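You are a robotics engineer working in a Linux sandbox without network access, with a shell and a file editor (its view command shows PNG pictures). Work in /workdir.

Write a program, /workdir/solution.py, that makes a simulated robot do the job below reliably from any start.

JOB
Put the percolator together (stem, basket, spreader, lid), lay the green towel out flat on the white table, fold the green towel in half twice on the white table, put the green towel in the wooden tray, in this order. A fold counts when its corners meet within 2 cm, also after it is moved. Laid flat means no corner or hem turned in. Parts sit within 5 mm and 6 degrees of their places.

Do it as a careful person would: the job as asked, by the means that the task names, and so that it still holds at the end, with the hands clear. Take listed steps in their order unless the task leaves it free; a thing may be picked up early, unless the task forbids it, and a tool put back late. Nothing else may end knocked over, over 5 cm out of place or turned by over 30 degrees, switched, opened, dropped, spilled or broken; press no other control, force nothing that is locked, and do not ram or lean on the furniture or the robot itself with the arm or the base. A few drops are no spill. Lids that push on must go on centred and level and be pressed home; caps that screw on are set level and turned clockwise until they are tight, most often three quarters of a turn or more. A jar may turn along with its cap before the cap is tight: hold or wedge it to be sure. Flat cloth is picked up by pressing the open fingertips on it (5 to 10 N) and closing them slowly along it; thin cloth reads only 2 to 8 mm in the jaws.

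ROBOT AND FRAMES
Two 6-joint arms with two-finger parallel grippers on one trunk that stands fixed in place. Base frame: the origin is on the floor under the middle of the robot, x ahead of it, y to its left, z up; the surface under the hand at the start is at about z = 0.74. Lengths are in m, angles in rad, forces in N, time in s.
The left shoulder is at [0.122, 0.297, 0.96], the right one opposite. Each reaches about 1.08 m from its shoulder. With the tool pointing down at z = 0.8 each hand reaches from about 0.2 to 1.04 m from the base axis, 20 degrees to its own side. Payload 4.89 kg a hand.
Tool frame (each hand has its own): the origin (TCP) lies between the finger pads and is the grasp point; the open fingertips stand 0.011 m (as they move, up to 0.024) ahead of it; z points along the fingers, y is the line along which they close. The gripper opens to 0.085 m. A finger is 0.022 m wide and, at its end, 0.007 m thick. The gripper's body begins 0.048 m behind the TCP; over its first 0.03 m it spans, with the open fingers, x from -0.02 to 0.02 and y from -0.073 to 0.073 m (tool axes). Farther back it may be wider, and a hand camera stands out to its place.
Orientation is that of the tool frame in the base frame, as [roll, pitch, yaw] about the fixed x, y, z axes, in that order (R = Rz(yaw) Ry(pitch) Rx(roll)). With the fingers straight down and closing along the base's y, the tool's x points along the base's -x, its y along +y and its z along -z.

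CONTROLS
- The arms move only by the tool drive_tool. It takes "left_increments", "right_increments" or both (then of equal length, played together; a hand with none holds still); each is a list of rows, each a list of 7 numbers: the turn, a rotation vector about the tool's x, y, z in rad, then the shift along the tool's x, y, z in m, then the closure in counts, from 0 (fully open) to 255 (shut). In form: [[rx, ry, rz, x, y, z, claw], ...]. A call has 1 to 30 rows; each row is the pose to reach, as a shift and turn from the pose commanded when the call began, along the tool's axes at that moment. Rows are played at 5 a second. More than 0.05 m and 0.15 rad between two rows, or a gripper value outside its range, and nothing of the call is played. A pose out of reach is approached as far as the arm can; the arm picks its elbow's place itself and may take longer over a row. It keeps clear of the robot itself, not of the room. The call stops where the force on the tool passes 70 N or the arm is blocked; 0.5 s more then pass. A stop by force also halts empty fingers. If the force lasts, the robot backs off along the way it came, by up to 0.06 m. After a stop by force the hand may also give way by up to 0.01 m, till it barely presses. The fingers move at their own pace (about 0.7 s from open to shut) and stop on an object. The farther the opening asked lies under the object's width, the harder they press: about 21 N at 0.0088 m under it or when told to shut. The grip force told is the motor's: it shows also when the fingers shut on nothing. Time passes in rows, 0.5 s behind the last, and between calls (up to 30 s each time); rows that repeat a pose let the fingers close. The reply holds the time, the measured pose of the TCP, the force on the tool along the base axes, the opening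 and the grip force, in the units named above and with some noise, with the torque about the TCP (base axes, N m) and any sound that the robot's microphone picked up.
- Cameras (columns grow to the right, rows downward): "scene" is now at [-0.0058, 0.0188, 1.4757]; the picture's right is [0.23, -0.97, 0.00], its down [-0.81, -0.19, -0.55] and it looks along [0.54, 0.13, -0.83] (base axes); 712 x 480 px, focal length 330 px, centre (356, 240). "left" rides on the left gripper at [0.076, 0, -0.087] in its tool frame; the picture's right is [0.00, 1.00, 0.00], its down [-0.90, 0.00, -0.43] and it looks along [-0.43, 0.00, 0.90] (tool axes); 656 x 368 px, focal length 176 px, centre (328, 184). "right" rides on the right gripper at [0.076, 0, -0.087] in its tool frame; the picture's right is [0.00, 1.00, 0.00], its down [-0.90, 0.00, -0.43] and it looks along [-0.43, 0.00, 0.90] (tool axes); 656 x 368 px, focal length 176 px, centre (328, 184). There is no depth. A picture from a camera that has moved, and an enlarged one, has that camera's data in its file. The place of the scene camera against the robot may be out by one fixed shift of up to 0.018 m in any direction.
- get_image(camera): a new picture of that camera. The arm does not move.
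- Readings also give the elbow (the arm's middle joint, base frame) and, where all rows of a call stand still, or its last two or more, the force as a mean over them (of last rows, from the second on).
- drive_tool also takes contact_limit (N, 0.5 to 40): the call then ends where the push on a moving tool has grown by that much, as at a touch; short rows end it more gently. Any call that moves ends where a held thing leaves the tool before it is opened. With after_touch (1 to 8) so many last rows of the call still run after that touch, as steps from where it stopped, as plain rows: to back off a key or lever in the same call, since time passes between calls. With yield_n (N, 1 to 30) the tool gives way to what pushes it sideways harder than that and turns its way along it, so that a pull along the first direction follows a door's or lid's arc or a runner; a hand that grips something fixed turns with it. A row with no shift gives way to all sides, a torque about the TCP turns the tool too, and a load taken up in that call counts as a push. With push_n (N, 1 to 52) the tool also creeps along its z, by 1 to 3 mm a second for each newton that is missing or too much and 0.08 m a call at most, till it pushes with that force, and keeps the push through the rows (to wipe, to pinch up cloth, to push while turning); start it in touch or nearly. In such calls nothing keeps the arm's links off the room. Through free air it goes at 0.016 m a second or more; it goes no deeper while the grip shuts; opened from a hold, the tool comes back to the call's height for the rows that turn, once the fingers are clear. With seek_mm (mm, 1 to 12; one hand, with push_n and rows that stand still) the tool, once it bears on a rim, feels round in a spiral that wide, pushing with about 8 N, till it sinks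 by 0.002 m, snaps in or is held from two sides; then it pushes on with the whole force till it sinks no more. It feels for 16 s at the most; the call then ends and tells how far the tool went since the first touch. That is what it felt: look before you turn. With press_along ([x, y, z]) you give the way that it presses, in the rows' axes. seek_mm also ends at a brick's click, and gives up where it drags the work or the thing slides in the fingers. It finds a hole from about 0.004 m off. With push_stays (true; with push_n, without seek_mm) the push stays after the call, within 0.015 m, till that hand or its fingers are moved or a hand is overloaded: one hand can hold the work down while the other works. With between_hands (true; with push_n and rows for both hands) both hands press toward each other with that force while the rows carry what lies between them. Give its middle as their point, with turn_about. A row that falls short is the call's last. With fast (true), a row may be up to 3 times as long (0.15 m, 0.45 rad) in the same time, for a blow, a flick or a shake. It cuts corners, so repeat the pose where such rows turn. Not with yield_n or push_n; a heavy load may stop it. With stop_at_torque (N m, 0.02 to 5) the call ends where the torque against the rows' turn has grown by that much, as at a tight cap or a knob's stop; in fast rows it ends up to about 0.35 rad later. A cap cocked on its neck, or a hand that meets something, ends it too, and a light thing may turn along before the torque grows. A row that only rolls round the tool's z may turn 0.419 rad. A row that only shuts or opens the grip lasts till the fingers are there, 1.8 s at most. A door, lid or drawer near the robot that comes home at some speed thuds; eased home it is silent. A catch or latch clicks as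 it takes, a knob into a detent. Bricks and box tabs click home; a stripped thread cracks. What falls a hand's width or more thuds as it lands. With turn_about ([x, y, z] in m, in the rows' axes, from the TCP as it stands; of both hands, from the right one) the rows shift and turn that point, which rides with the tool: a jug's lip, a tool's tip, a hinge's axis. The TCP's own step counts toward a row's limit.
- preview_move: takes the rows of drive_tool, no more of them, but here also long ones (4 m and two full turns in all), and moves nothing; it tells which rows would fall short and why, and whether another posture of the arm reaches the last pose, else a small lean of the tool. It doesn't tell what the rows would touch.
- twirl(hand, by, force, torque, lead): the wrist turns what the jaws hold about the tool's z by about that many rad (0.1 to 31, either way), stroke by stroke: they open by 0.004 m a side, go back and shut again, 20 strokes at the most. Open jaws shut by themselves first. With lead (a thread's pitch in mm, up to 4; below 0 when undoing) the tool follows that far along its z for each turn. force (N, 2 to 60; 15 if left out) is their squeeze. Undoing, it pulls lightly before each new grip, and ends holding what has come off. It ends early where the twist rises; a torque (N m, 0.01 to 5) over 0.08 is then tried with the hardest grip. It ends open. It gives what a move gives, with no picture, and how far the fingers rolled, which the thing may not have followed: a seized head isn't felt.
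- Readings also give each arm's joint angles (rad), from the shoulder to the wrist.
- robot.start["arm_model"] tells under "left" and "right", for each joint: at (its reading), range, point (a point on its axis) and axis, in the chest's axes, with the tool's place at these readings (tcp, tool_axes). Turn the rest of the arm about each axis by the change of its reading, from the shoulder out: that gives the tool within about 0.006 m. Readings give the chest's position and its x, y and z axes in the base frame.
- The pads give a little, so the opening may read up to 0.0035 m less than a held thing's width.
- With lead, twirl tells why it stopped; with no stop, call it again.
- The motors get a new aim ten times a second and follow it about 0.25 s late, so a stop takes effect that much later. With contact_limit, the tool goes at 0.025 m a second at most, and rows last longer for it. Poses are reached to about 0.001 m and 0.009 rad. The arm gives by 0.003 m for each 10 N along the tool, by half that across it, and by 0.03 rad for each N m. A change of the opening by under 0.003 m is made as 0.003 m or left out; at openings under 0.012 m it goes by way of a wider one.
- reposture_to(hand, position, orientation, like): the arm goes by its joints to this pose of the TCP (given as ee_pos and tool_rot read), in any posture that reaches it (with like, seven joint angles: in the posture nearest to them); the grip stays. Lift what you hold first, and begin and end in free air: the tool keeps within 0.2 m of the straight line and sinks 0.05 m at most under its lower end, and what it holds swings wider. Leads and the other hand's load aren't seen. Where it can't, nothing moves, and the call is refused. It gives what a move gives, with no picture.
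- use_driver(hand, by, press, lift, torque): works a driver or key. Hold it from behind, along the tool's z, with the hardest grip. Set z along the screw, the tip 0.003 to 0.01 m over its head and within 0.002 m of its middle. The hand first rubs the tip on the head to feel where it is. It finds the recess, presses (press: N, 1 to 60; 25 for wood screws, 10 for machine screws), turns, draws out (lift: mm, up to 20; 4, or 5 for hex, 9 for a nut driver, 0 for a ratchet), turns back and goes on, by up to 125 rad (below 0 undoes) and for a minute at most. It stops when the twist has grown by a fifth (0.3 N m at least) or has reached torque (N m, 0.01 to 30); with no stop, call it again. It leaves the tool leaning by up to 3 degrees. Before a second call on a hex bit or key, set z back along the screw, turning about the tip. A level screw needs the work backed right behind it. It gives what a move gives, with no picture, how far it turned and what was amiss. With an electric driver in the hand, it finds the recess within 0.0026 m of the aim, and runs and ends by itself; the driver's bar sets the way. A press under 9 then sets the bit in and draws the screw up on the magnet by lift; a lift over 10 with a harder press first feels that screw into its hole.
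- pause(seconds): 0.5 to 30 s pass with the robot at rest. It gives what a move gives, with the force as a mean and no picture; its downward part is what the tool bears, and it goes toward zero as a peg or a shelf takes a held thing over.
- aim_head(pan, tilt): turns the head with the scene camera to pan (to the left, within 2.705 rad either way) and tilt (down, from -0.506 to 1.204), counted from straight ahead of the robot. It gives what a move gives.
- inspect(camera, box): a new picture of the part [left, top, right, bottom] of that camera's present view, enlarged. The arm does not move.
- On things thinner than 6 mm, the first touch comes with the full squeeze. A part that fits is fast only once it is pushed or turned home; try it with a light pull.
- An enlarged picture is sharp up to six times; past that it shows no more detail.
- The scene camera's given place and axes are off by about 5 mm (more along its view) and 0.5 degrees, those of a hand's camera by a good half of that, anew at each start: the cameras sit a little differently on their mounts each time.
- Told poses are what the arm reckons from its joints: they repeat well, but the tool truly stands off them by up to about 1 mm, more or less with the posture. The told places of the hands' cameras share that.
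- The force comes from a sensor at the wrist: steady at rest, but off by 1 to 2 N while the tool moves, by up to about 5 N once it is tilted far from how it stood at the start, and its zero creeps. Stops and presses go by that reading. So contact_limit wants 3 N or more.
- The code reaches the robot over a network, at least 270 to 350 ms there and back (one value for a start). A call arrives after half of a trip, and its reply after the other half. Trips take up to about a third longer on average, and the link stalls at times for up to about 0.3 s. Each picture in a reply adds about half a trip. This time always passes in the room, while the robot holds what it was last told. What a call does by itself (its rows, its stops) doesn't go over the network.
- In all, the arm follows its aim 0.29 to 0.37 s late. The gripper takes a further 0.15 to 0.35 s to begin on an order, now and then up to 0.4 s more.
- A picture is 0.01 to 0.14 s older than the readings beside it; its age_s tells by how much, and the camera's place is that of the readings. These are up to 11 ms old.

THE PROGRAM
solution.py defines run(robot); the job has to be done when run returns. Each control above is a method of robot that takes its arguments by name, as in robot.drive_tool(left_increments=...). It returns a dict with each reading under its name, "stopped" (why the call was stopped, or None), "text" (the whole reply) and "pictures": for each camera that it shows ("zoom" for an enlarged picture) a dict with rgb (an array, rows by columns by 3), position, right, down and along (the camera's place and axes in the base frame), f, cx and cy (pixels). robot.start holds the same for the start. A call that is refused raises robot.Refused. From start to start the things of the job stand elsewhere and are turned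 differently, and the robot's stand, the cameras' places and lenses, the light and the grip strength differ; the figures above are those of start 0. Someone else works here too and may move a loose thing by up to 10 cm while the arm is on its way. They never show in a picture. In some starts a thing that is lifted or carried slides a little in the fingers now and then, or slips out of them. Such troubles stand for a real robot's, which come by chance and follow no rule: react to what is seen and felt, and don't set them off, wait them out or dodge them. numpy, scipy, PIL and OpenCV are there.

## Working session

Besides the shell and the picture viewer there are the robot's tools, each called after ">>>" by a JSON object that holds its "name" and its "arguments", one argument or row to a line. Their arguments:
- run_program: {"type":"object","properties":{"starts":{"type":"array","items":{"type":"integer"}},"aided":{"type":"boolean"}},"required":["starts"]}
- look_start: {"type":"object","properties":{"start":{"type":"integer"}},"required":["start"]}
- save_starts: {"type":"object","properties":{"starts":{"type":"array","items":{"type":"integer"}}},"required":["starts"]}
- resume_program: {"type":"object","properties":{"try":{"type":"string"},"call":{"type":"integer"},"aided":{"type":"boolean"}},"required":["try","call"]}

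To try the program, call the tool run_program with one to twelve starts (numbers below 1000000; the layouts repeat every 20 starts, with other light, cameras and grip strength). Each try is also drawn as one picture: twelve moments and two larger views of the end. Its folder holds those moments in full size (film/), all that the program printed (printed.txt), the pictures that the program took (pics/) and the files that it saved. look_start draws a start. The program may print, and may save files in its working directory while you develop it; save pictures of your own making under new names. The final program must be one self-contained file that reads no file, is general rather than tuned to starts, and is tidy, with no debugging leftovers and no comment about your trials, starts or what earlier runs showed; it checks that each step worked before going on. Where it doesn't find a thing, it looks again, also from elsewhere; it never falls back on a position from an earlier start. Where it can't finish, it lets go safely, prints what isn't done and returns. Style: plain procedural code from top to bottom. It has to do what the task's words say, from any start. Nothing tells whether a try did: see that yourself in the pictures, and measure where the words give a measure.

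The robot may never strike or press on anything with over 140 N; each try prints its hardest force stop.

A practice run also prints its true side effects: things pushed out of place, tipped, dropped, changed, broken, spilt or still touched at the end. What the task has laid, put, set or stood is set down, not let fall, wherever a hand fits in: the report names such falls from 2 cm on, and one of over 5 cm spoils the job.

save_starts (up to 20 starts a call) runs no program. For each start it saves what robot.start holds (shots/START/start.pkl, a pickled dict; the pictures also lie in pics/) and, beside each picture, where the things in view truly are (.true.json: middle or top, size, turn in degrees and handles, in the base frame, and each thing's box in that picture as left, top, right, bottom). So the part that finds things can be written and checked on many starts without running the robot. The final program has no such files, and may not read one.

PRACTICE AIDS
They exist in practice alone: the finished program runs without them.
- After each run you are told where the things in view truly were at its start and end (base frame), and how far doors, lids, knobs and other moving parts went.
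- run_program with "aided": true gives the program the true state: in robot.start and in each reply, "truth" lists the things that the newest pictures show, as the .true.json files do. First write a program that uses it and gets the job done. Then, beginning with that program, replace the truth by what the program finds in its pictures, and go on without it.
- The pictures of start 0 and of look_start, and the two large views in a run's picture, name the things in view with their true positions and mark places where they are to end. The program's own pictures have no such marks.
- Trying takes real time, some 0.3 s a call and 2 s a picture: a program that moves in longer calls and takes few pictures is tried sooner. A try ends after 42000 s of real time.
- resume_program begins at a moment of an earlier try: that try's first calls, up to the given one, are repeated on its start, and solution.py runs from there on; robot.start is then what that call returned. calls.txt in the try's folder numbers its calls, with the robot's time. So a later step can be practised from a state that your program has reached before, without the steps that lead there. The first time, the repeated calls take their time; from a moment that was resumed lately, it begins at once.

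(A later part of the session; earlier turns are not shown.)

```bash
cd /workdir; mkdir -p tmp; python3 -c "
from PIL import Image
for k in range(0,20,4):
    im=Image.new('RGB',(712*2,480*2))
    for i in range(4):
        im.paste(Image.open(f'shots/{k+i}/pics/000_scene.png'),((i%2)*712,(i//2)*480))
    im.save(f'tmp/sc{k}.png')
"
python3 - <<'E'
import json,pickle
for s in range(20):
    d=pickle.load(open(f'/workdir/shots/{s}/start.pkl','rb'))
    print('START',s,d['left_ee_pos'],d['right_ee_pos'],d.get('head pan, tilt'), d.get('chest position'))
    seen={}
    for c in ['scene','left','right']:
        t=json.load(open(f'/workdir/shots/{s}/pics/000_{c}.true.json'))
        for o in (t if isinstance(t,list) else t['things']):
            seen[o['name']]=o
    for n,o in sorted(seen.items()):
        print('   ',{k:v for k,v in o.items() if k!='box'})
E
```

```text
START 0 [0.4157, 0.4478, 1.0389] [0.5589, 0.0436, 1.0539] [0.23, 0.988] [0.0001, 0.0, 0.9599]
    {'name': 'coffee basket', 'centre': [0.445, 0.648, 0.769], 'size': [0.079, 0.079, 0.04], 'yaw': 88.0, 'tilt': 0, 'foot_top_z': [0.749, 0.789]}
    {'name': 'draining board', 'centre': [0.475, 0.545, 0.744], 'size': [0.25, 0.35, 0.009], 'yaw': -90.0, 'tilt': 0, 'foot_top_z': [0.74, 0.749]}
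    {'name': 'green towel', 'centre': [0.541, 0.255, 0.757], 'corners': [[0.47, 0.199, 0.747], [0.626, 0.121, 0.742], [0.654, 0.305, 0.742], [0.508, 0.391, 0.745]], 'top_z': 0.806, 'own_corners': [[0.518, 0.381, 0.741], [0.453, 0.284, 0.741], [0.621, 0.194, 0.741], [0.587, 0.373, 0.741]], 'lies_open': 0.31}
    {'name': 'linen tray', 'top': [0.554, -0.25, 0.745], 'size': [0.213, 0.288], 'yaw': -73.0}
    {'name': 'percolator lid', 'centre': [0.339, 0.403, 0.765], 'size': [0.103, 0.103, 0.037], 'yaw': -118.0, 'tilt': 8, 'foot_top_z': [0.737, 0.793]}
    {'name': 'percolator pot', 'centre': [0.546, 0.485, 0.814], 'size': [0.1, 0.157, 0.13], 'yaw': -90.0, 'tilt': 0, 'foot_top_z': [0.749, 0.879]}
    {'name': 'pump stem', 'centre': [0.611, 0.65, 0.811], 'size': [0.09, 0.09, 0.124], 'yaw': 152.0, 'tilt': 0, 'foot_top_z': [0.749, 0.873]}
    {'name': 'spreader disc', 'centre': [0.333, 0.6, 0.757], 'size': [0.083, 0.083, 0.016], 'yaw': -102.0, 'tilt': 0, 'foot_top_z': [0.749, 0.765]}
    {'name': 'white table', 'top': [0.675, 0.145, 0.74], 'size': [1.25, 0.8], 'yaw': -90.0}
    {'name': 'wooden tray', 'centre': [0.554, -0.25, 0.754], 'size': [0.225, 0.3, 0.028], 'yaw': -73.0, 'tilt': 0, 'foot_top_z': [0.74, 0.768]}
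START 1 [0.5168, 0.3263, 1.1034] [0.5336, -0.1714, 1.047] [0.002, 0.908] [0.0, -0.0, 0.96]
    {'name': 'coffee basket', 'centre': [0.478, 0.463, 0.769], 'size': [0.079, 0.079, 0.04], 'yaw': -90.0, 'tilt': 0, 'foot_top_z': [0.749, 0.789]}
    {'name': 'draining board', 'centre': [0.475, 0.395, 0.744], 'size': [0.25, 0.35, 0.009], 'yaw': -90.0, 'tilt': 0, 'foot_top_z': [0.74, 0.749]}
    {'name': 'green towel', 'centre': [0.541, 0.105, 0.757], 'corners': [[0.47, 0.049, 0.747], [0.626, -0.029, 0.742], [0.654, 0.155, 0.742], [0.508, 0.241, 0.745]], 'top_z': 0.806, 'own_corners': [[0.518, 0.231, 0.741], [0.453, 0.134, 0.741], [0.621, 0.044, 0.741], [0.587, 0.223, 0.741]], 'lies_open': 0.31}
    {'name': 'linen tray', 'top': [0.532, -0.443, 0.745], 'size': [0.213, 0.288], 'yaw': -90.0}
    {'name': 'percolator lid', 'centre': [0.368, 0.299, 0.767], 'size': [0.103, 0.103, 0.037], 'yaw': -168.0, 'tilt': 0, 'foot_top_z': [0.749, 0.786]}
    {'name': 'percolator pot', 'centre': [0.546, 0.335, 0.814], 'size': [0.1, 0.157, 0.13], 'yaw': -90.0, 'tilt': 0, 'foot_top_z': [0.749, 0.879]}
    {'name': 'pump stem', 'centre': [0.67, 0.492, 0.808], 'size': [0.09, 0.09, 0.124], 'yaw': -123.0, 'tilt': 9, 'foot_top_z': [0.737, 0.88]}
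    {'name': 'spreader disc', 'centre': [0.357, 0.5, 0.757], 'size': [0.083, 0.083, 0.016], 'yaw': -170.0, 'tilt': 0, 'foot_top_z': [0.749, 0.765]}
    {'name': 'white table', 'top': [0.675, -0.005, 0.74], 'size': [1.25, 0.8], 'yaw': -90.0}
    {'name': 'wooden tray', 'centre': [0.532, -0.443, 0.754], 'size': [0.225, 0.3, 0.028], 'yaw': -90.0, 'tilt': 0, 'foot_top_z': [0.74, 0.768]}
START 2 [0.4805, 0.3832, 1.1388] [0.474, 0.0126, 1.102] [0.122, 0.929] [0.0, 0.0, 0.9599]
    {'name': 'coffee basket', 'centre': [0.478, 0.563, 0.769], 'size': [0.079, 0.079, 0.04], 'yaw': -90.0, 'tilt': 0, 'foot_top_z': [0.749, 0.789]}
    {'name': 'draining board', 'centre': [0.475, 0.495, 0.744], 'size': [0.25, 0.35, 0.009], 'yaw': -90.0, 'tilt': 0, 'foot_top_z': [0.74, 0.749]}
    {'name': 'green towel', 'centre': [0.541, 0.205, 0.757], 'corners': [[0.47, 0.149, 0.747], [0.626, 0.071, 0.742], [0.654, 0.255, 0.742], [0.508, 0.341, 0.745]], 'top_z': 0.806, 'own_corners': [[0.518, 0.331, 0.741], [0.453, 0.234, 0.741], [0.621, 0.144, 0.741], [0.587, 0.323, 0.741]], 'lies_open': 0.31}
    {'name': 'linen tray', 'top': [0.498, -0.316, 0.745], 'size': [0.213, 0.288], 'yaw': -84.0}
    {'name': 'percolator lid', 'centre': [0.33, 0.403, 0.767], 'size': [0.103, 0.103, 0.037], 'yaw': 21.0, 'tilt': 0, 'foot_top_z': [0.749, 0.786]}
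    {'name': 'percolator pot', 'centre': [0.546, 0.435, 0.814], 'size': [0.1, 0.157, 0.13], 'yaw': -90.0, 'tilt': 0, 'foot_top_z': [0.749, 0.879]}
    {'name': 'pump stem', 'centre': [0.648, 0.604, 0.811], 'size': [0.09, 0.09, 0.124], 'yaw': -35.0, 'tilt': 0, 'foot_top_z': [0.749, 0.873]}
    {'name': 'spreader disc', 'centre': [0.361, 0.549, 0.757], 'size': [0.083, 0.083, 0.016], 'yaw': 91.0, 'tilt': 0, 'foot_top_z': [0.749, 0.765]}
    {'name': 'white table', 'top': [0.675, 0.095, 0.74], 'size': [1.25, 0.8], 'yaw': -90.0}
START 3 [0.521, 0.5274, 1.1254] [0.5596, 0.0344, 1.056] [0.229, 0.887] [-0.0, 0.0003, 0.9599]
    {'name': 'coffee basket', 'centre': [0.579, 0.681, 0.769], 'size': [0.079, 0.079, 0.04], 'yaw': -165.0, 'tilt': 0, 'foot_top_z': [0.749, 0.789]}
    {'name': 'draining board', 'centre': [0.575, 0.595, 0.744], 'size': [0.25, 0.35, 0.009], 'yaw': -90.0, 'tilt': 0, 'foot_top_z': [0.74, 0.749]}
    {'name': 'green towel', 'centre': [0.641, 0.305, 0.757], 'corners': [[0.57, 0.249, 0.747], [0.726, 0.171, 0.742], [0.754, 0.355, 0.742], [0.608, 0.441, 0.745]], 'top_z': 0.806, 'own_corners': [[0.618, 0.431, 0.741], [0.553, 0.334, 0.741], [0.721, 0.244, 0.741], [0.687, 0.423, 0.741]], 'lies_open': 0.31}
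    {'name': 'linen tray', 'top': [0.643, -0.222, 0.745], 'size': [0.213, 0.288], 'yaw': -116.0}
    {'name': 'percolator lid', 'centre': [0.468, 0.497, 0.767], 'size': [0.103, 0.103, 0.037], 'yaw': 98.0, 'tilt': 0, 'foot_top_z': [0.749, 0.786]}
    {'name': 'percolator pot', 'centre': [0.646, 0.535, 0.814], 'size': [0.1, 0.157, 0.13], 'yaw': -90.0, 'tilt': 0, 'foot_top_z': [0.749, 0.879]}
    {'name': 'pump stem', 'centre': [0.713, 0.704, 0.811], 'size': [0.09, 0.09, 0.124], 'yaw': 17.0, 'tilt': 0, 'foot_top_z': [0.749, 0.873]}
    {'name': 'spreader disc', 'centre': [0.425, 0.707, 0.757], 'size': [0.083, 0.083, 0.016], 'yaw': 50.0, 'tilt': 0, 'foot_top_z': [0.749, 0.765]}
    {'name': 'white table', 'top': [0.775, 0.195, 0.74], 'size': [1.25, 0.8], 'yaw': -90.0}
    {'name': 'wooden tray', 'centre': [0.643, -0.222, 0.754], 'size': [0.225, 0.3, 0.028], 'yaw': -116.0, 'tilt': 0, 'foot_top_z': [0.74, 0.768]}
START 4 [0.6479, 0.4294, 1.0392] [0.5542, -0.0846, 1.0784] [0.042, 0.817] [0.0001, 0.0002, 0.96]
    {'name': 'coffee basket', 'centre': [0.571, 0.498, 0.769], 'size': [0.079, 0.079, 0.04], 'yaw': 19.0, 'tilt': 0, 'foot_top_z': [0.749, 0.789]}
    {'name': 'draining board', 'centre': [0.575, 0.445, 0.744], 'size': [0.25, 0.35, 0.009], 'yaw': -90.0, 'tilt': 0, 'foot_top_z': [0.74, 0.749]}
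    {'name': 'green towel', 'centre': [0.641, 0.155, 0.757], 'corners': [[0.57, 0.099, 0.747], [0.726, 0.021, 0.742], [0.754, 0.205, 0.742], [0.608, 0.291, 0.745]], 'top_z': 0.806, 'own_corners': [[0.618, 0.281, 0.741], [0.553, 0.184, 0.741], [0.721, 0.094, 0.741], [0.687, 0.273, 0.741]], 'lies_open': 0.31}
    {'name': 'linen tray', 'top': [0.597, -0.373, 0.745], 'size': [0.213, 0.288], 'yaw': -79.0}
    {'name': 'percolator lid', 'centre': [0.458, 0.327, 0.767], 'size': [0.103, 0.103, 0.037], 'yaw': -175.0, 'tilt': 0, 'foot_top_z': [0.749, 0.786]}
    {'name': 'percolator pot', 'centre': [0.646, 0.385, 0.814], 'size': [0.1, 0.157, 0.13], 'yaw': -90.0, 'tilt': 0, 'foot_top_z': [0.749, 0.879]}
    {'name': 'pump stem', 'centre': [0.718, 0.541, 0.811], 'size': [0.09, 0.09, 0.124], 'yaw': 51.0, 'tilt': 0, 'foot_top_z': [0.749, 0.873]}
    {'name': 'spreader disc', 'centre': [0.436, 0.52, 0.757], 'size': [0.083, 0.083, 0.016], 'yaw': -17.0, 'tilt': 0, 'foot_top_z': [0.749, 0.765]}
    {'name': 'white table', 'top': [0.775, 0.045, 0.74], 'size': [1.25, 0.8], 'yaw': -90.0}
    {'name': 'wooden tray', 'centre': [0.597, -0.373, 0.754], 'size': [0.225, 0.3, 0.028], 'yaw': -79.0, 'tilt': 0, 'foot_top_z': [0.74, 0.768]}
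START 5 [0.5907, 0.4842, 1.0951] [0.552, -0.0972, 1.1301] [0.122, 0.883] [0.0001, -0.0001, 0.96]
    {'name': 'coffee basket', 'centre': [0.515, 0.569, 0.769], 'size': [0.079, 0.079, 0.04], 'yaw': 16.0, 'tilt': 0, 'foot_top_z': [0.749, 0.789]}
    {'name': 'draining board', 'centre': [0.525, 0.495, 0.744], 'size': [0.25, 0.35, 0.009], 'yaw': -90.0, 'tilt': 0, 'foot_top_z': [0.74, 0.749]}
    {'name': 'green towel', 'centre': [0.591, 0.205, 0.757], 'corners': [[0.52, 0.149, 0.747], [0.676, 0.071, 0.742], [0.704, 0.255, 0.742], [0.558, 0.341, 0.745]], 'top_z': 0.806, 'own_corners': [[0.568, 0.331, 0.741], [0.503, 0.234, 0.741], [0.671, 0.144, 0.741], [0.637, 0.323, 0.741]], 'lies_open': 0.31}
    {'name': 'linen tray', 'top': [0.601, -0.329, 0.745], 'size': [0.213, 0.288], 'yaw': -82.0}
    {'name': 'percolator lid', 'centre': [0.387, 0.401, 0.767], 'size': [0.103, 0.103, 0.037], 'yaw': -47.0, 'tilt': 0, 'foot_top_z': [0.749, 0.786]}
    {'name': 'percolator pot', 'centre': [0.596, 0.435, 0.814], 'size': [0.1, 0.157, 0.13], 'yaw': -90.0, 'tilt': 0, 'foot_top_z': [0.749, 0.879]}
    {'name': 'pump stem', 'centre': [0.697, 0.583, 0.811], 'size': [0.09, 0.09, 0.124], 'yaw': 142.0, 'tilt': 0, 'foot_top_z': [0.749, 0.873]}
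    {'name': 'spreader disc', 'centre': [0.402, 0.571, 0.757], 'size': [0.083, 0.083, 0.016], 'yaw': 89.0, 'tilt': 0, 'foot_top_z': [0.749, 0.765]}
    {'name': 'white table', 'top': [0.725, 0.095, 0.74], 'size': [1.25, 0.8], 'yaw': -90.0}
START 6 [0.5322, 0.4751, 1.0767] [0.5602, 0.0005, 1.0928] [0.202, 0.923] [-0.0, 0.0001, 0.9599]
    {'name': 'coffee basket', 'centre': [0.531, 0.682, 0.767], 'size': [0.079, 0.079, 0.04], 'yaw': 149.0, 'tilt': 11, 'foot_top_z': [0.737, 0.797]}
    {'name': 'draining board', 'centre': [0.525, 0.545, 0.744], 'size': [0.25, 0.35, 0.009], 'yaw': -90.0, 'tilt': 0, 'foot_top_z': [0.74, 0.749]}
    {'name': 'green towel', 'centre': [0.591, 0.255, 0.757], 'corners': [[0.52, 0.199, 0.747], [0.676, 0.122, 0.742], [0.704, 0.306, 0.742], [0.558, 0.391, 0.745]], 'top_z': 0.806, 'own_corners': [[0.567, 0.382, 0.741], [0.503, 0.284, 0.741], [0.671, 0.194, 0.741], [0.637, 0.373, 0.741]], 'lies_open': 0.31}
    {'name': 'linen tray', 'top': [0.528, -0.253, 0.745], 'size': [0.213, 0.288], 'yaw': -115.0}
    {'name': 'percolator lid', 'centre': [0.372, 0.437, 0.765], 'size': [0.103, 0.103, 0.037], 'yaw': -134.0, 'tilt': 9, 'foot_top_z': [0.739, 0.792]}
    {'name': 'percolator pot', 'centre': [0.595, 0.485, 0.814], 'size': [0.1, 0.157, 0.13], 'yaw': -90.0, 'tilt': 0, 'foot_top_z': [0.749, 0.879]}
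    {'name': 'pump stem', 'centre': [0.697, 0.618, 0.811], 'size': [0.09, 0.09, 0.124], 'yaw': -133.0, 'tilt': 0, 'foot_top_z': [0.749, 0.873]}
    {'name': 'spreader disc', 'centre': [0.408, 0.672, 0.757], 'size': [0.083, 0.083, 0.016], 'yaw': -102.0, 'tilt': 12, 'foot_top_z': [0.739, 0.775]}
    {'name': 'white table', 'top': [0.725, 0.145, 0.74], 'size': [1.25, 0.8], 'yaw': -90.0}
    {'name': 'wooden tray', 'centre': [0.528, -0.253, 0.754], 'size': [0.225, 0.3, 0.028], 'yaw': -115.0, 'tilt': 0, 'foot_top_z': [0.74, 0.768]}
START 7 [0.5326, 0.5814, 1.0478] [0.56, -0.0427, 1.0553] [0.239, 0.97] [0.0, 0.0, 0.9601]
    {'name': 'coffee basket', 'centre': [0.478, 0.613, 0.769], 'size': [0.079, 0.079, 0.04], 'yaw': -90.0, 'tilt': 0, 'foot_top_z': [0.749, 0.789]}
    {'name': 'draining board', 'centre': [0.475, 0.545, 0.744], 'size': [0.25, 0.35, 0.009], 'yaw': -90.0, 'tilt': 0, 'foot_top_z': [0.74, 0.749]}
    {'name': 'green towel', 'centre': [0.541, 0.255, 0.757], 'corners': [[0.47, 0.199, 0.747], [0.626, 0.121, 0.742], [0.654, 0.305, 0.742], [0.508, 0.391, 0.745]], 'top_z': 0.806, 'own_corners': [[0.518, 0.381, 0.741], [0.453, 0.284, 0.741], [0.621, 0.194, 0.741], [0.587, 0.373, 0.741]], 'lies_open': 0.31}
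    {'name': 'linen tray', 'top': [0.503, -0.29, 0.745], 'size': [0.213, 0.288], 'yaw': -83.0}
    {'name': 'percolator lid', 'centre': [0.344, 0.436, 0.767], 'size': [0.103, 0.103, 0.037], 'yaw': 95.0, 'tilt': 0, 'foot_top_z': [0.749, 0.786]}
    {'name': 'percolator pot', 'centre': [0.546, 0.485, 0.814], 'size': [0.1, 0.157, 0.13], 'yaw': -90.0, 'tilt': 0, 'foot_top_z': [0.749, 0.879]}
    {'name': 'pump stem', 'centre': [0.618, 0.629, 0.811], 'size': [0.09, 0.09, 0.124], 'yaw': 64.0, 'tilt': 0, 'foot_top_z': [0.749, 0.873]}
    {'name': 'spreader disc', 'centre': [0.349, 0.668, 0.757], 'size': [0.083, 0.083, 0.016], 'yaw': 135.0, 'tilt': 0, 'foot_top_z': [0.749, 0.765]}
    {'name': 'white table', 'top': [0.675, 0.145, 0.74], 'size': [1.25, 0.8], 'yaw': -90.0}
    {'name': 'wooden tray', 'centre': [0.503, -0.29, 0.754], 'size': [0.225, 0.3, 0.028], 'yaw': -83.0, 'tilt': 0, 'foot_top_z': [0.74, 0.768]}
START 8 [0.4126, 0.4523, 1.0584] [0.5584, -0.049, 1.0766] [0.267, 0.887] [0.0, 0.0, 0.96]
    {'name': 'coffee basket', 'centre': [0.643, 0.685, 0.769], 'size': [0.079, 0.079, 0.04], 'yaw': 94.0, 'tilt': 0, 'foot_top_z': [0.749, 0.789]}
    {'name': 'draining board', 'centre': [0.625, 0.595, 0.744], 'size': [0.25, 0.35, 0.009], 'yaw': -90.0, 'tilt': 0, 'foot_top_z': [0.74, 0.749]}
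    {'name': 'green towel', 'centre': [0.691, 0.305, 0.757], 'corners': [[0.62, 0.249, 0.747], [0.776, 0.171, 0.742], [0.804, 0.355, 0.742], [0.658, 0.441, 0.745]], 'top_z': 0.806, 'own_corners': [[0.668, 0.431, 0.741], [0.603, 0.334, 0.741], [0.771, 0.244, 0.741], [0.737, 0.423, 0.741]], 'lies_open': 0.31}
    {'name': 'linen tray', 'top': [0.609, -0.187, 0.745], 'size': [0.213, 0.288], 'yaw': -79.0}
    {'name': 'percolator lid', 'centre': [0.466, 0.507, 0.767], 'size': [0.103, 0.103, 0.037], 'yaw': -52.0, 'tilt': 11, 'foot_top_z': [0.737, 0.796]}
    {'name': 'percolator pot', 'centre': [0.696, 0.535, 0.814], 'size': [0.1, 0.157, 0.13], 'yaw': -90.0, 'tilt': 0, 'foot_top_z': [0.749, 0.879]}
    {'name': 'pump stem', 'centre': [0.787, 0.689, 0.811], 'size': [0.09, 0.09, 0.124], 'yaw': 74.0, 'tilt': 0, 'foot_top_z': [0.749, 0.873]}
    {'name': 'spreader disc', 'centre': [0.496, 0.708, 0.757], 'size': [0.083, 0.083, 0.016], 'yaw': -25.0, 'tilt': 0, 'foot_top_z': [0.749, 0.765]}
    {'name': 'white table', 'top': [0.825, 0.195, 0.74], 'size': [1.25, 0.8], 'yaw': -90.0}
    {'name': 'wooden tray', 'centre': [0.609, -0.187, 0.754], 'size': [0.225, 0.3, 0.028], 'yaw': -79.0, 'tilt': 0, 'foot_top_z': [0.74, 0.768]}
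START 9 [0.5475, 0.4507, 1.0767] [0.558, -0.0517, 1.04] [0.061, 0.843] [-0.0, -0.0001, 0.9601]
    {'name': 'coffee basket', 'centre': [0.578, 0.513, 0.769], 'size': [0.079, 0.079, 0.04], 'yaw': -90.0, 'tilt': 0, 'foot_top_z': [0.749, 0.789]}
    {'name': 'draining board', 'centre': [0.575, 0.445, 0.744], 'size': [0.25, 0.35, 0.009], 'yaw': -90.0, 'tilt': 0, 'foot_top_z': [0.74, 0.749]}
    {'name': 'green towel', 'centre': [0.641, 0.155, 0.757], 'corners': [[0.57, 0.099, 0.747], [0.726, 0.021, 0.742], [0.754, 0.205, 0.742], [0.608, 0.291, 0.745]], 'top_z': 0.806, 'own_corners': [[0.618, 0.281, 0.741], [0.553, 0.184, 0.741], [0.721, 0.094, 0.741], [0.687, 0.273, 0.741]], 'lies_open': 0.31}
    {'name': 'linen tray', 'top': [0.638, -0.388, 0.745], 'size': [0.213, 0.288], 'yaw': -91.0}
< truncated lines 103-111 >
...towel', 'centre': [0.641, 0.205, 0.757], 'corners': [[0.57, 0.149, 0.747], [0.726, 0.071, 0.742], [0.754, 0.255, 0.742], [0.608, 0.341, 0.745]], 'top_z': 0.806, 'own_corners': [[0.618, 0.331, 0.741], [0.553, 0.234, 0.741], [0.721, 0.144, 0.741], [0.687, 0.323, 0.741]], 'lies_open': 0.31}
    {'name': 'linen tray', 'top': [0.68, -0.302, 0.745], 'size': [0.213, 0.288], 'yaw': -114.0}
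    {'name': 'percolator lid', 'centre': [0.47, 0.433, 0.767], 'size': [0.103, 0.103, 0.037], 'yaw': -90.0, 'tilt': 0, 'foot_top_z': [0.749, 0.786]}
    {'name': 'percolator pot', 'centre': [0.646, 0.435, 0.814], 'size': [0.1, 0.157, 0.13], 'yaw': -90.0, 'tilt': 0, 'foot_top_z': [0.749, 0.879]}
    {'name': 'pump stem', 'centre': [0.718, 0.567, 0.811], 'size': [0.09, 0.09, 0.124], 'yaw': -101.0, 'tilt': 0, 'foot_top_z': [0.749, 0.873]}
    {'name': 'spreader disc', 'centre': [0.438, 0.585, 0.757], 'size': [0.083, 0.083, 0.016], 'yaw': 61.0, 'tilt': 0, 'foot_top_z': [0.749, 0.765]}
    {'name': 'white table', 'top': [0.775, 0.095, 0.74], 'size': [1.25, 0.8], 'yaw': -90.0}
    {'name': 'wooden tray', 'centre': [0.68, -0.302, 0.754], 'size': [0.225, 0.3, 0.028], 'yaw': -114.0, 'tilt': 0, 'foot_top_z': [0.74, 0.768]}
START 11 [0.4993, 0.3785, 1.0726] [0.474, -0.0127, 1.1389] [0.059, 0.963] [0.0, -0.0, 0.96]
    {'name': 'coffee basket', 'centre': [0.442, 0.565, 0.769], 'size': [0.079, 0.079, 0.04], 'yaw': -5.0, 'tilt': 0, 'foot_top_z': [0.749, 0.789]}
    {'name': 'draining board', 'centre': [0.425, 0.445, 0.744], 'size': [0.25, 0.35, 0.009], 'yaw': -90.0, 'tilt': 0, 'foot_top_z': [0.74, 0.749]}
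    {'name': 'green towel', 'centre': [0.491, 0.155, 0.757], 'corners': [[0.42, 0.099, 0.747], [0.576, 0.021, 0.742], [0.604, 0.205, 0.742], [0.458, 0.291, 0.745]], 'top_z': 0.806, 'own_corners': [[0.468, 0.281, 0.741], [0.403, 0.184, 0.741], [0.571, 0.094, 0.741], [0.537, 0.273, 0.741]], 'lies_open': 0.31}
    {'name': 'linen tray', 'top': [0.472, -0.373, 0.745], 'size': [0.213, 0.288], 'yaw': -105.0}
    {'name': 'percolator lid', 'centre': [0.329, 0.338, 0.767], 'size': [0.103, 0.103, 0.037], 'yaw': 93.0, 'tilt': 0, 'foot_top_z': [0.749, 0.786]}
    {'name': 'percolator pot', 'centre': [0.496, 0.385, 0.814], 'size': [0.1, 0.157, 0.13], 'yaw': -90.0, 'tilt': 0, 'foot_top_z': [0.749, 0.879]}
    {'name': 'pump stem', 'centre': [0.588, 0.564, 0.811], 'size': [0.09, 0.09, 0.124], 'yaw': 146.0, 'tilt': 0, 'foot_top_z': [0.749, 0.873]}
    {'name': 'spreader disc', 'centre': [0.322, 0.584, 0.755], 'size': [0.083, 0.083, 0.016], 'yaw': 170.0, 'tilt': 9, 'foot_top_z': [0.739, 0.771]}
    {'name': 'white table', 'top': [0.625, 0.045, 0.74], 'size': [1.25, 0.8], 'yaw': -90.0}
START 12 [0.5939, 0.5082, 1.1295] [0.5513, -0.0983, 1.0911] [0.059, 0.906] [-0.0, 0.0001, 0.96]
    {'name': 'coffee basket', 'centre': [0.482, 0.582, 0.767], 'size': [0.079, 0.079, 0.04], 'yaw': 80.0, 'tilt': 11, 'foot_top_z': [0.739, 0.795]}
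    {'name': 'draining board', 'centre': [0.475, 0.445, 0.744], 'size': [0.25, 0.35, 0.009], 'yaw': -90.0, 'tilt': 0, 'foot_top_z': [0.74, 0.749]}
    {'name': 'green towel', 'centre': [0.541, 0.155, 0.757], 'corners': [[0.47, 0.099, 0.747], [0.626, 0.022, 0.742], [0.654, 0.206, 0.742], [0.508, 0.291, 0.745]], 'top_z': 0.806, 'own_corners': [[0.517, 0.282, 0.741], [0.453, 0.184, 0.741], [0.621, 0.094, 0.741], [0.587, 0.273, 0.741]], 'lies_open': 0.31}
    {'name': 'linen tray', 'top': [0.484, -0.352, 0.745], 'size': [0.213, 0.288], 'yaw': -97.0}
    {'name': 'percolator lid', 'centre': [0.376, 0.305, 0.765], 'size': [0.103, 0.103, 0.037], 'yaw': -97.0, 'tilt': 9, 'foot_top_z': [0.738, 0.792]}
    {'name': 'percolator pot', 'centre': [0.545, 0.385, 0.814], 'size': [0.1, 0.157, 0.13], 'yaw': -90.0, 'tilt': 0, 'foot_top_z': [0.749, 0.879]}
    {'name': 'pump stem', 'centre': [0.611, 0.521, 0.811], 'size': [0.09, 0.09, 0.124], 'yaw': 158.0, 'tilt': 0, 'foot_top_z': [0.749, 0.873]}
    {'name': 'spreader disc', 'centre': [0.314, 0.514, 0.757], 'size': [0.083, 0.083, 0.016], 'yaw': -69.0, 'tilt': 0, 'foot_top_z': [0.749, 0.765]}
    {'name': 'white table', 'top': [0.675, 0.045, 0.74], 'size': [1.25, 0.8], 'yaw': -90.0}
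    {'name': 'wooden tray', 'centre': [0.484, -0.352, 0.754], 'size': [0.225, 0.3, 0.028], 'yaw': -97.0, 'tilt': 0, 'foot_top_z': [0.74, 0.768]}
START 13 [0.5695, 0.5203, 1.1218] [0.559, -0.0347, 1.0873] [0.188, 0.895] [0.0001, 0.0, 0.96]
    {'name': 'coffee basket', 'centre': [0.561, 0.667, 0.769], 'size': [0.079, 0.079, 0.04], 'yaw': -105.0, 'tilt': 0, 'foot_top_z': [0.749, 0.789]}
    {'name': 'draining board', 'centre': [0.525, 0.545, 0.744], 'size': [0.25, 0.35, 0.009], 'yaw': -90.0, 'tilt': 0, 'foot_top_z': [0.74, 0.749]}
    {'name': 'green towel', 'centre': [0.591, 0.255, 0.757], 'corners': [[0.52, 0.199, 0.747], [0.676, 0.122, 0.742], [0.704, 0.306, 0.742], [0.558, 0.391, 0.745]], 'top_z': 0.806, 'own_corners': [[0.567, 0.382, 0.741], [0.503, 0.284, 0.741], [0.671, 0.194, 0.741], [0.637, 0.373, 0.741]], 'lies_open': 0.31}
    {'name': 'linen tray', 'top': [0.586, -0.297, 0.745], 'size': [0.213, 0.288], 'yaw': -78.0}
    {'name': 'percolator lid', 'centre': [0.385, 0.451, 0.767], 'size': [0.103, 0.103, 0.037], 'yaw': -161.0, 'tilt': 0, 'foot_top_z': [0.749, 0.786]}
    {'name': 'percolator pot', 'centre': [0.595, 0.485, 0.814], 'size': [0.1, 0.157, 0.13], 'yaw': -90.0, 'tilt': 0, 'foot_top_z': [0.749, 0.879]}
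    {'name': 'pump stem', 'centre': [0.712, 0.628, 0.81], 'size': [0.09, 0.09, 0.124], 'yaw': -153.0, 'tilt': 12, 'foot_top_z': [0.737, 0.883]}
    {'name': 'spreader disc', 'centre': [0.359, 0.645, 0.757], 'size': [0.083, 0.083, 0.016], 'yaw': 116.0, 'tilt': 0, 'foot_top_z': [0.749, 0.765]}
    {'name': 'white table', 'top': [0.725, 0.145, 0.74], 'size': [1.25, 0.8], 'yaw': -90.0}
    {'name': 'wooden tray', 'centre': [0.586, -0.297, 0.754], 'size': [0.225, 0.3, 0.028], 'yaw': -78.0, 'tilt': 0, 'foot_top_z': [0.74, 0.768]}
START 14 [0.5965, 0.415, 1.0449] [0.4665, -0.0861, 1.1452] [0.012, 0.757] [-0.0002, -0.0, 0.96]
    {'name': 'coffee basket', 'centre': [0.517, 0.494, 0.769], 'size': [0.079, 0.079, 0.04], 'yaw': 77.0, 'tilt': 0, 'foot_top_z': [0.749, 0.789]}
    {'name': 'draining board', 'centre': [0.525, 0.395, 0.744], 'size': [0.25, 0.35, 0.009], 'yaw': -90.0, 'tilt': 0, 'foot_top_z': [0.74, 0.749]}
    {'name': 'green towel', 'centre': [0.591, 0.105, 0.757], 'corners': [[0.52, 0.049, 0.747], [0.676, -0.029, 0.742], [0.704, 0.155, 0.742], [0.558, 0.241, 0.745]], 'top_z': 0.806, 'own_corners': [[0.568, 0.231, 0.741], [0.503, 0.134, 0.741], [0.671, 0.044, 0.741], [0.637, 0.223, 0.741]], 'lies_open': 0.31}
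    {'name': 'linen tray', 'top': [0.588, -0.411, 0.745], 'size': [0.213, 0.288], 'yaw': -77.0}
    {'name': 'percolator lid', 'centre': [0.39, 0.297, 0.767], 'size': [0.103, 0.103, 0.037], 'yaw': -80.0, 'tilt': 0, 'foot_top_z': [0.749, 0.786]}
    {'name': 'percolator pot', 'centre': [0.596, 0.335, 0.814], 'size': [0.1, 0.157, 0.13], 'yaw': -90.0, 'tilt': 0, 'foot_top_z': [0.749, 0.879]}
    {'name': 'pump stem', 'centre': [0.691, 0.512, 0.811], 'size': [0.09, 0.09, 0.124], 'yaw': 75.0, 'tilt': 0, 'foot_top_z': [0.749, 0.873]}
    {'name': 'spreader disc', 'centre': [0.401, 0.433, 0.757], 'size': [0.083, 0.083, 0.016], 'yaw': -105.0, 'tilt': 0, 'foot_top_z': [0.749, 0.765]}
    {'name': 'white table', 'top': [0.725, -0.005, 0.74], 'size': [1.25, 0.8], 'yaw': -90.0}
START 15 [0.5421, 0.3537, 1.0444] [0.4694, -0.0693, 1.127] [0.044, 0.874] [-0.0002, -0.0, 0.96]
    {'name': 'coffee basket', 'centre': [0.528, 0.513, 0.769], 'size': [0.079, 0.079, 0.04], 'yaw': -90.0, 'tilt': 0, 'foot_top_z': [0.749, 0.789]}
    {'name': 'draining board', 'centre': [0.525, 0.445, 0.744], 'size': [0.25, 0.35, 0.009], 'yaw': -90.0, 'tilt': 0, 'foot_top_z': [0.74, 0.749]}
    {'name': 'green towel', 'centre': [0.591, 0.155, 0.757], 'corners': [[0.52, 0.099, 0.747], [0.676, 0.021, 0.742], [0.704, 0.205, 0.742], [0.558, 0.291, 0.745]], 'top_z': 0.806, 'own_corners': [[0.568, 0.281, 0.741], [0.503, 0.184, 0.741], [0.671, 0.094, 0.741], [0.637, 0.273, 0.741]], 'lies_open': 0.31}
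    {'name': 'linen tray', 'top': [0.596, -0.358, 0.745], 'size': [0.213, 0.288], 'yaw': -64.0}
    {'name': 'percolator lid', 'centre': [0.395, 0.308, 0.766], 'size': [0.103, 0.103, 0.037], 'yaw': -20.0, 'tilt': 9, 'foot_top_z': [0.737, 0.795]}
    {'name': 'percolator pot', 'centre': [0.596, 0.385, 0.814], 'size': [0.1, 0.157, 0.13], 'yaw': -90.0, 'tilt': 0, 'foot_top_z': [0.749, 0.879]}
    {'name': 'pump stem', 'centre': [0.644, 0.55, 0.811], 'size': [0.09, 0.09, 0.124], 'yaw': -96.0, 'tilt': 0, 'foot_top_z': [0.749, 0.873]}
    {'name': 'spreader disc', 'centre': [0.414, 0.477, 0.757], 'size': [0.083, 0.083, 0.016], 'yaw': -148.0, 'tilt': 0, 'foot_top_z': [0.749, 0.765]}
    {'name': 'white table', 'top': [0.725, 0.045, 0.74], 'size': [1.25, 0.8], 'yaw': -90.0}
START 16 [0.4871, 0.4949, 1.0848] [0.5607, -0.009, 1.057] [0.11, 0.885] [-0.0, 0.0, 0.9601]
    {'name': 'coffee basket', 'centre': [0.535, 0.616, 0.769], 'size': [0.079, 0.079, 0.04], 'yaw': -96.0, 'tilt': 0, 'foot_top_z': [0.749, 0.789]}
    {'name': 'draining board', 'centre': [0.525, 0.495, 0.744], 'size': [0.25, 0.35, 0.009], 'yaw': -90.0, 'tilt': 0, 'foot_top_z': [0.74, 0.749]}
    {'name': 'green towel', 'centre': [0.591, 0.205, 0.757], 'corners': [[0.52, 0.149, 0.747], [0.676, 0.071, 0.742], [0.704, 0.255, 0.742], [0.558, 0.341, 0.745]], 'top_z': 0.806, 'own_corners': [[0.568, 0.331, 0.741], [0.503, 0.234, 0.741], [0.671, 0.144, 0.741], [0.637, 0.323, 0.741]], 'lies_open': 0.31}
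    {'name': 'linen tray', 'top': [0.625, -0.33, 0.745], 'size': [0.213, 0.288], 'yaw': -101.0}
    {'name': 'percolator lid', 'centre': [0.416, 0.391, 0.767], 'size': [0.103, 0.103, 0.037], 'yaw': -164.0, 'tilt': 0, 'foot_top_z': [0.749, 0.786]}
    {'name': 'percolator pot', 'centre': [0.596, 0.435, 0.814], 'size': [0.1, 0.157, 0.13], 'yaw': -90.0, 'tilt': 0, 'foot_top_z': [0.749, 0.879]}
    {'name': 'pump stem', 'centre': [0.719, 0.608, 0.809], 'size': [0.09, 0.09, 0.124], 'yaw': 80.0, 'tilt': 10, 'foot_top_z': [0.739, 0.879]}
    {'name': 'spreader disc', 'centre': [0.379, 0.624, 0.756], 'size': [0.083, 0.083, 0.016], 'yaw': 160.0, 'tilt': 11, 'foot_top_z': [0.738, 0.775]}
    {'name': 'white table', 'top': [0.725, 0.095, 0.74], 'size': [1.25, 0.8], 'yaw': -90.0}
START 17 [0.6116, 0.48, 1.1014] [0.5601, -0.0279, 1.0796] [0.127, 0.887] [0.0002, 0.0, 0.9602]
    {'name': 'coffee basket', 'centre': [0.528, 0.563, 0.769], 'size': [0.079, 0.079, 0.04], 'yaw': -90.0, 'tilt': 0, 'foot_top_z': [0.749, 0.789]}
    {'name': 'draining board', 'centre': [0.525, 0.495, 0.744], 'size': [0.25, 0.35, 0.009], 'yaw': -90.0, 'tilt': 0, 'foot_top_z': [0.74, 0.749]}
    {'name': 'green towel', 'centre': [0.591, 0.205, 0.757], 'corners': [[0.52, 0.149, 0.747], [0.676, 0.071, 0.742], [0.704, 0.255, 0.742], [0.558, 0.341, 0.745]], 'top_z': 0.806, 'own_corners': [[0.568, 0.331, 0.741], [0.503, 0.234, 0.741], [0.671, 0.144, 0.741], [0.637, 0.323, 0.741]], 'lies_open': 0.31}
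    {'name': 'linen tray', 'top': [0.61, -0.348, 0.745], 'size': [0.213, 0.288], 'yaw': -69.0}
    {'name': 'percolator lid', 'centre': [0.381, 0.44, 0.767], 'size': [0.103, 0.103, 0.037], 'yaw': 71.0, 'tilt': 0, 'foot_top_z': [0.749, 0.786]}
    {'name': 'percolator pot', 'centre': [0.596, 0.435, 0.814], 'size': [0.1, 0.157, 0.13], 'yaw': -90.0, 'tilt': 0, 'foot_top_z': [0.749, 0.879]}
    {'name': 'pump stem', 'centre': [0.717, 0.574, 0.809], 'size': [0.09, 0.09, 0.124], 'yaw': -94.0, 'tilt': 10, 'foot_top_z': [0.739, 0.878]}
    {'name': 'spreader disc', 'centre': [0.408, 0.58, 0.757], 'size': [0.083, 0.083, 0.016], 'yaw': 14.0, 'tilt': 0, 'foot_top_z': [0.749, 0.765]}
    {'name': 'white table', 'top': [0.725, 0.095, 0.74], 'size': [1.25, 0.8], 'yaw': -90.0}
START 18 [0.5285, 0.3244, 1.0923] [0.5535, -0.0878, 1.0611] [-0.009, 0.871] [-0.0, 0.0001, 0.9599]
    {'name': 'coffee basket', 'centre': [0.543, 0.45, 0.769], 'size': [0.079, 0.079, 0.04], 'yaw': 179.0, 'tilt': 0, 'foot_top_z': [0.749, 0.789]}
    {'name': 'draining board', 'centre': [0.525, 0.395, 0.744], 'size': [0.25, 0.35, 0.009], 'yaw': -90.0, 'tilt': 0, 'foot_top_z': [0.74, 0.749]}
    {'name': 'green towel', 'centre': [0.591, 0.105, 0.757], 'corners': [[0.52, 0.049, 0.747], [0.676, -0.029, 0.742], [0.704, 0.155, 0.742], [0.558, 0.241, 0.745]], 'top_z': 0.806, 'own_corners': [[0.568, 0.231, 0.741], [0.503, 0.134, 0.741], [0.671, 0.044, 0.741], [0.637, 0.223, 0.741]], 'lies_open': 0.31}
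    {'name': 'linen tray', 'top': [0.627, -0.396, 0.745], 'size': [0.213, 0.288], 'yaw': -75.0}
    {'name': 'percolator lid', 'centre': [0.395, 0.353, 0.767], 'size': [0.103, 0.103, 0.037], 'yaw': 2.0, 'tilt': 0, 'foot_top_z': [0.749, 0.786]}
    {'name': 'percolator pot', 'centre': [0.596, 0.335, 0.814], 'size': [0.1, 0.157, 0.13], 'yaw': -90.0, 'tilt': 0, 'foot_top_z': [0.749, 0.879]}
    {'name': 'pump stem', 'centre': [0.687, 0.534, 0.809], 'size': [0.09, 0.09, 0.124], 'yaw': 48.0, 'tilt': 11, 'foot_top_z': [0.736, 0.882]}
    {'name': 'spreader disc', 'centre': [0.424, 0.511, 0.757], 'size': [0.083, 0.083, 0.016], 'yaw': -7.0, 'tilt': 0, 'foot_top_z': [0.749, 0.765]}
    {'name': 'white table', 'top': [0.725, -0.005, 0.74], 'size': [1.25, 0.8], 'yaw': -90.0}
    {'name': 'wooden tray', 'centre': [0.627, -0.396, 0.754], 'size': [0.225, 0.3, 0.028], 'yaw': -75.0, 'tilt': 0, 'foot_top_z': [0.74, 0.768]}
START 19 [0.6292, 0.4784, 1.1372] [0.5495, -0.1117, 1.1241] [0.003, 0.894] [0.0, 0.0001, 0.9599]
    {'name': 'coffee basket', 'centre': [0.476, 0.462, 0.769], 'size': [0.079, 0.079, 0.04], 'yaw': 1.0, 'tilt': 0, 'foot_top_z': [0.749, 0.789]}
    {'name': 'draining board', 'centre': [0.525, 0.395, 0.744], 'size': [0.25, 0.35, 0.009], 'yaw': -90.0, 'tilt': 0, 'foot_top_z': [0.74, 0.749]}
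    {'name': 'green towel', 'centre': [0.591, 0.105, 0.757], 'corners': [[0.52, 0.049, 0.747], [0.676, -0.029, 0.742], [0.704, 0.155, 0.742], [0.558, 0.241, 0.745]], 'top_z': 0.806, 'own_corners': [[0.568, 0.231, 0.741], [0.503, 0.134, 0.741], [0.671, 0.044, 0.741], [0.637, 0.223, 0.741]], 'lies_open': 0.31}
    {'name': 'linen tray', 'top': [0.577, -0.395, 0.745], 'size': [0.213, 0.288], 'yaw': -102.0}
    {'name': 'percolator lid', 'centre': [0.369, 0.301, 0.766], 'size': [0.103, 0.103, 0.037], 'yaw': -88.0, 'tilt': 10, 'foot_top_z': [0.736, 0.797]}
    {'name': 'percolator pot', 'centre': [0.596, 0.335, 0.814], 'size': [0.1, 0.157, 0.13], 'yaw': -90.0, 'tilt': 0, 'foot_top_z': [0.749, 0.879]}
    {'name': 'pump stem', 'centre': [0.665, 0.479, 0.811], 'size': [0.09, 0.09, 0.124], 'yaw': -14.0, 'tilt': 0, 'foot_top_z': [0.749, 0.873]}
    {'name': 'spreader disc', 'centre': [0.365, 0.465, 0.757], 'size': [0.083, 0.083, 0.016], 'yaw': 89.0, 'tilt': 0, 'foot_top_z': [0.749, 0.765]}
    {'name': 'white table', 'top': [0.725, -0.005, 0.74], 'size': [1.25, 0.8], 'yaw': -90.0}
```

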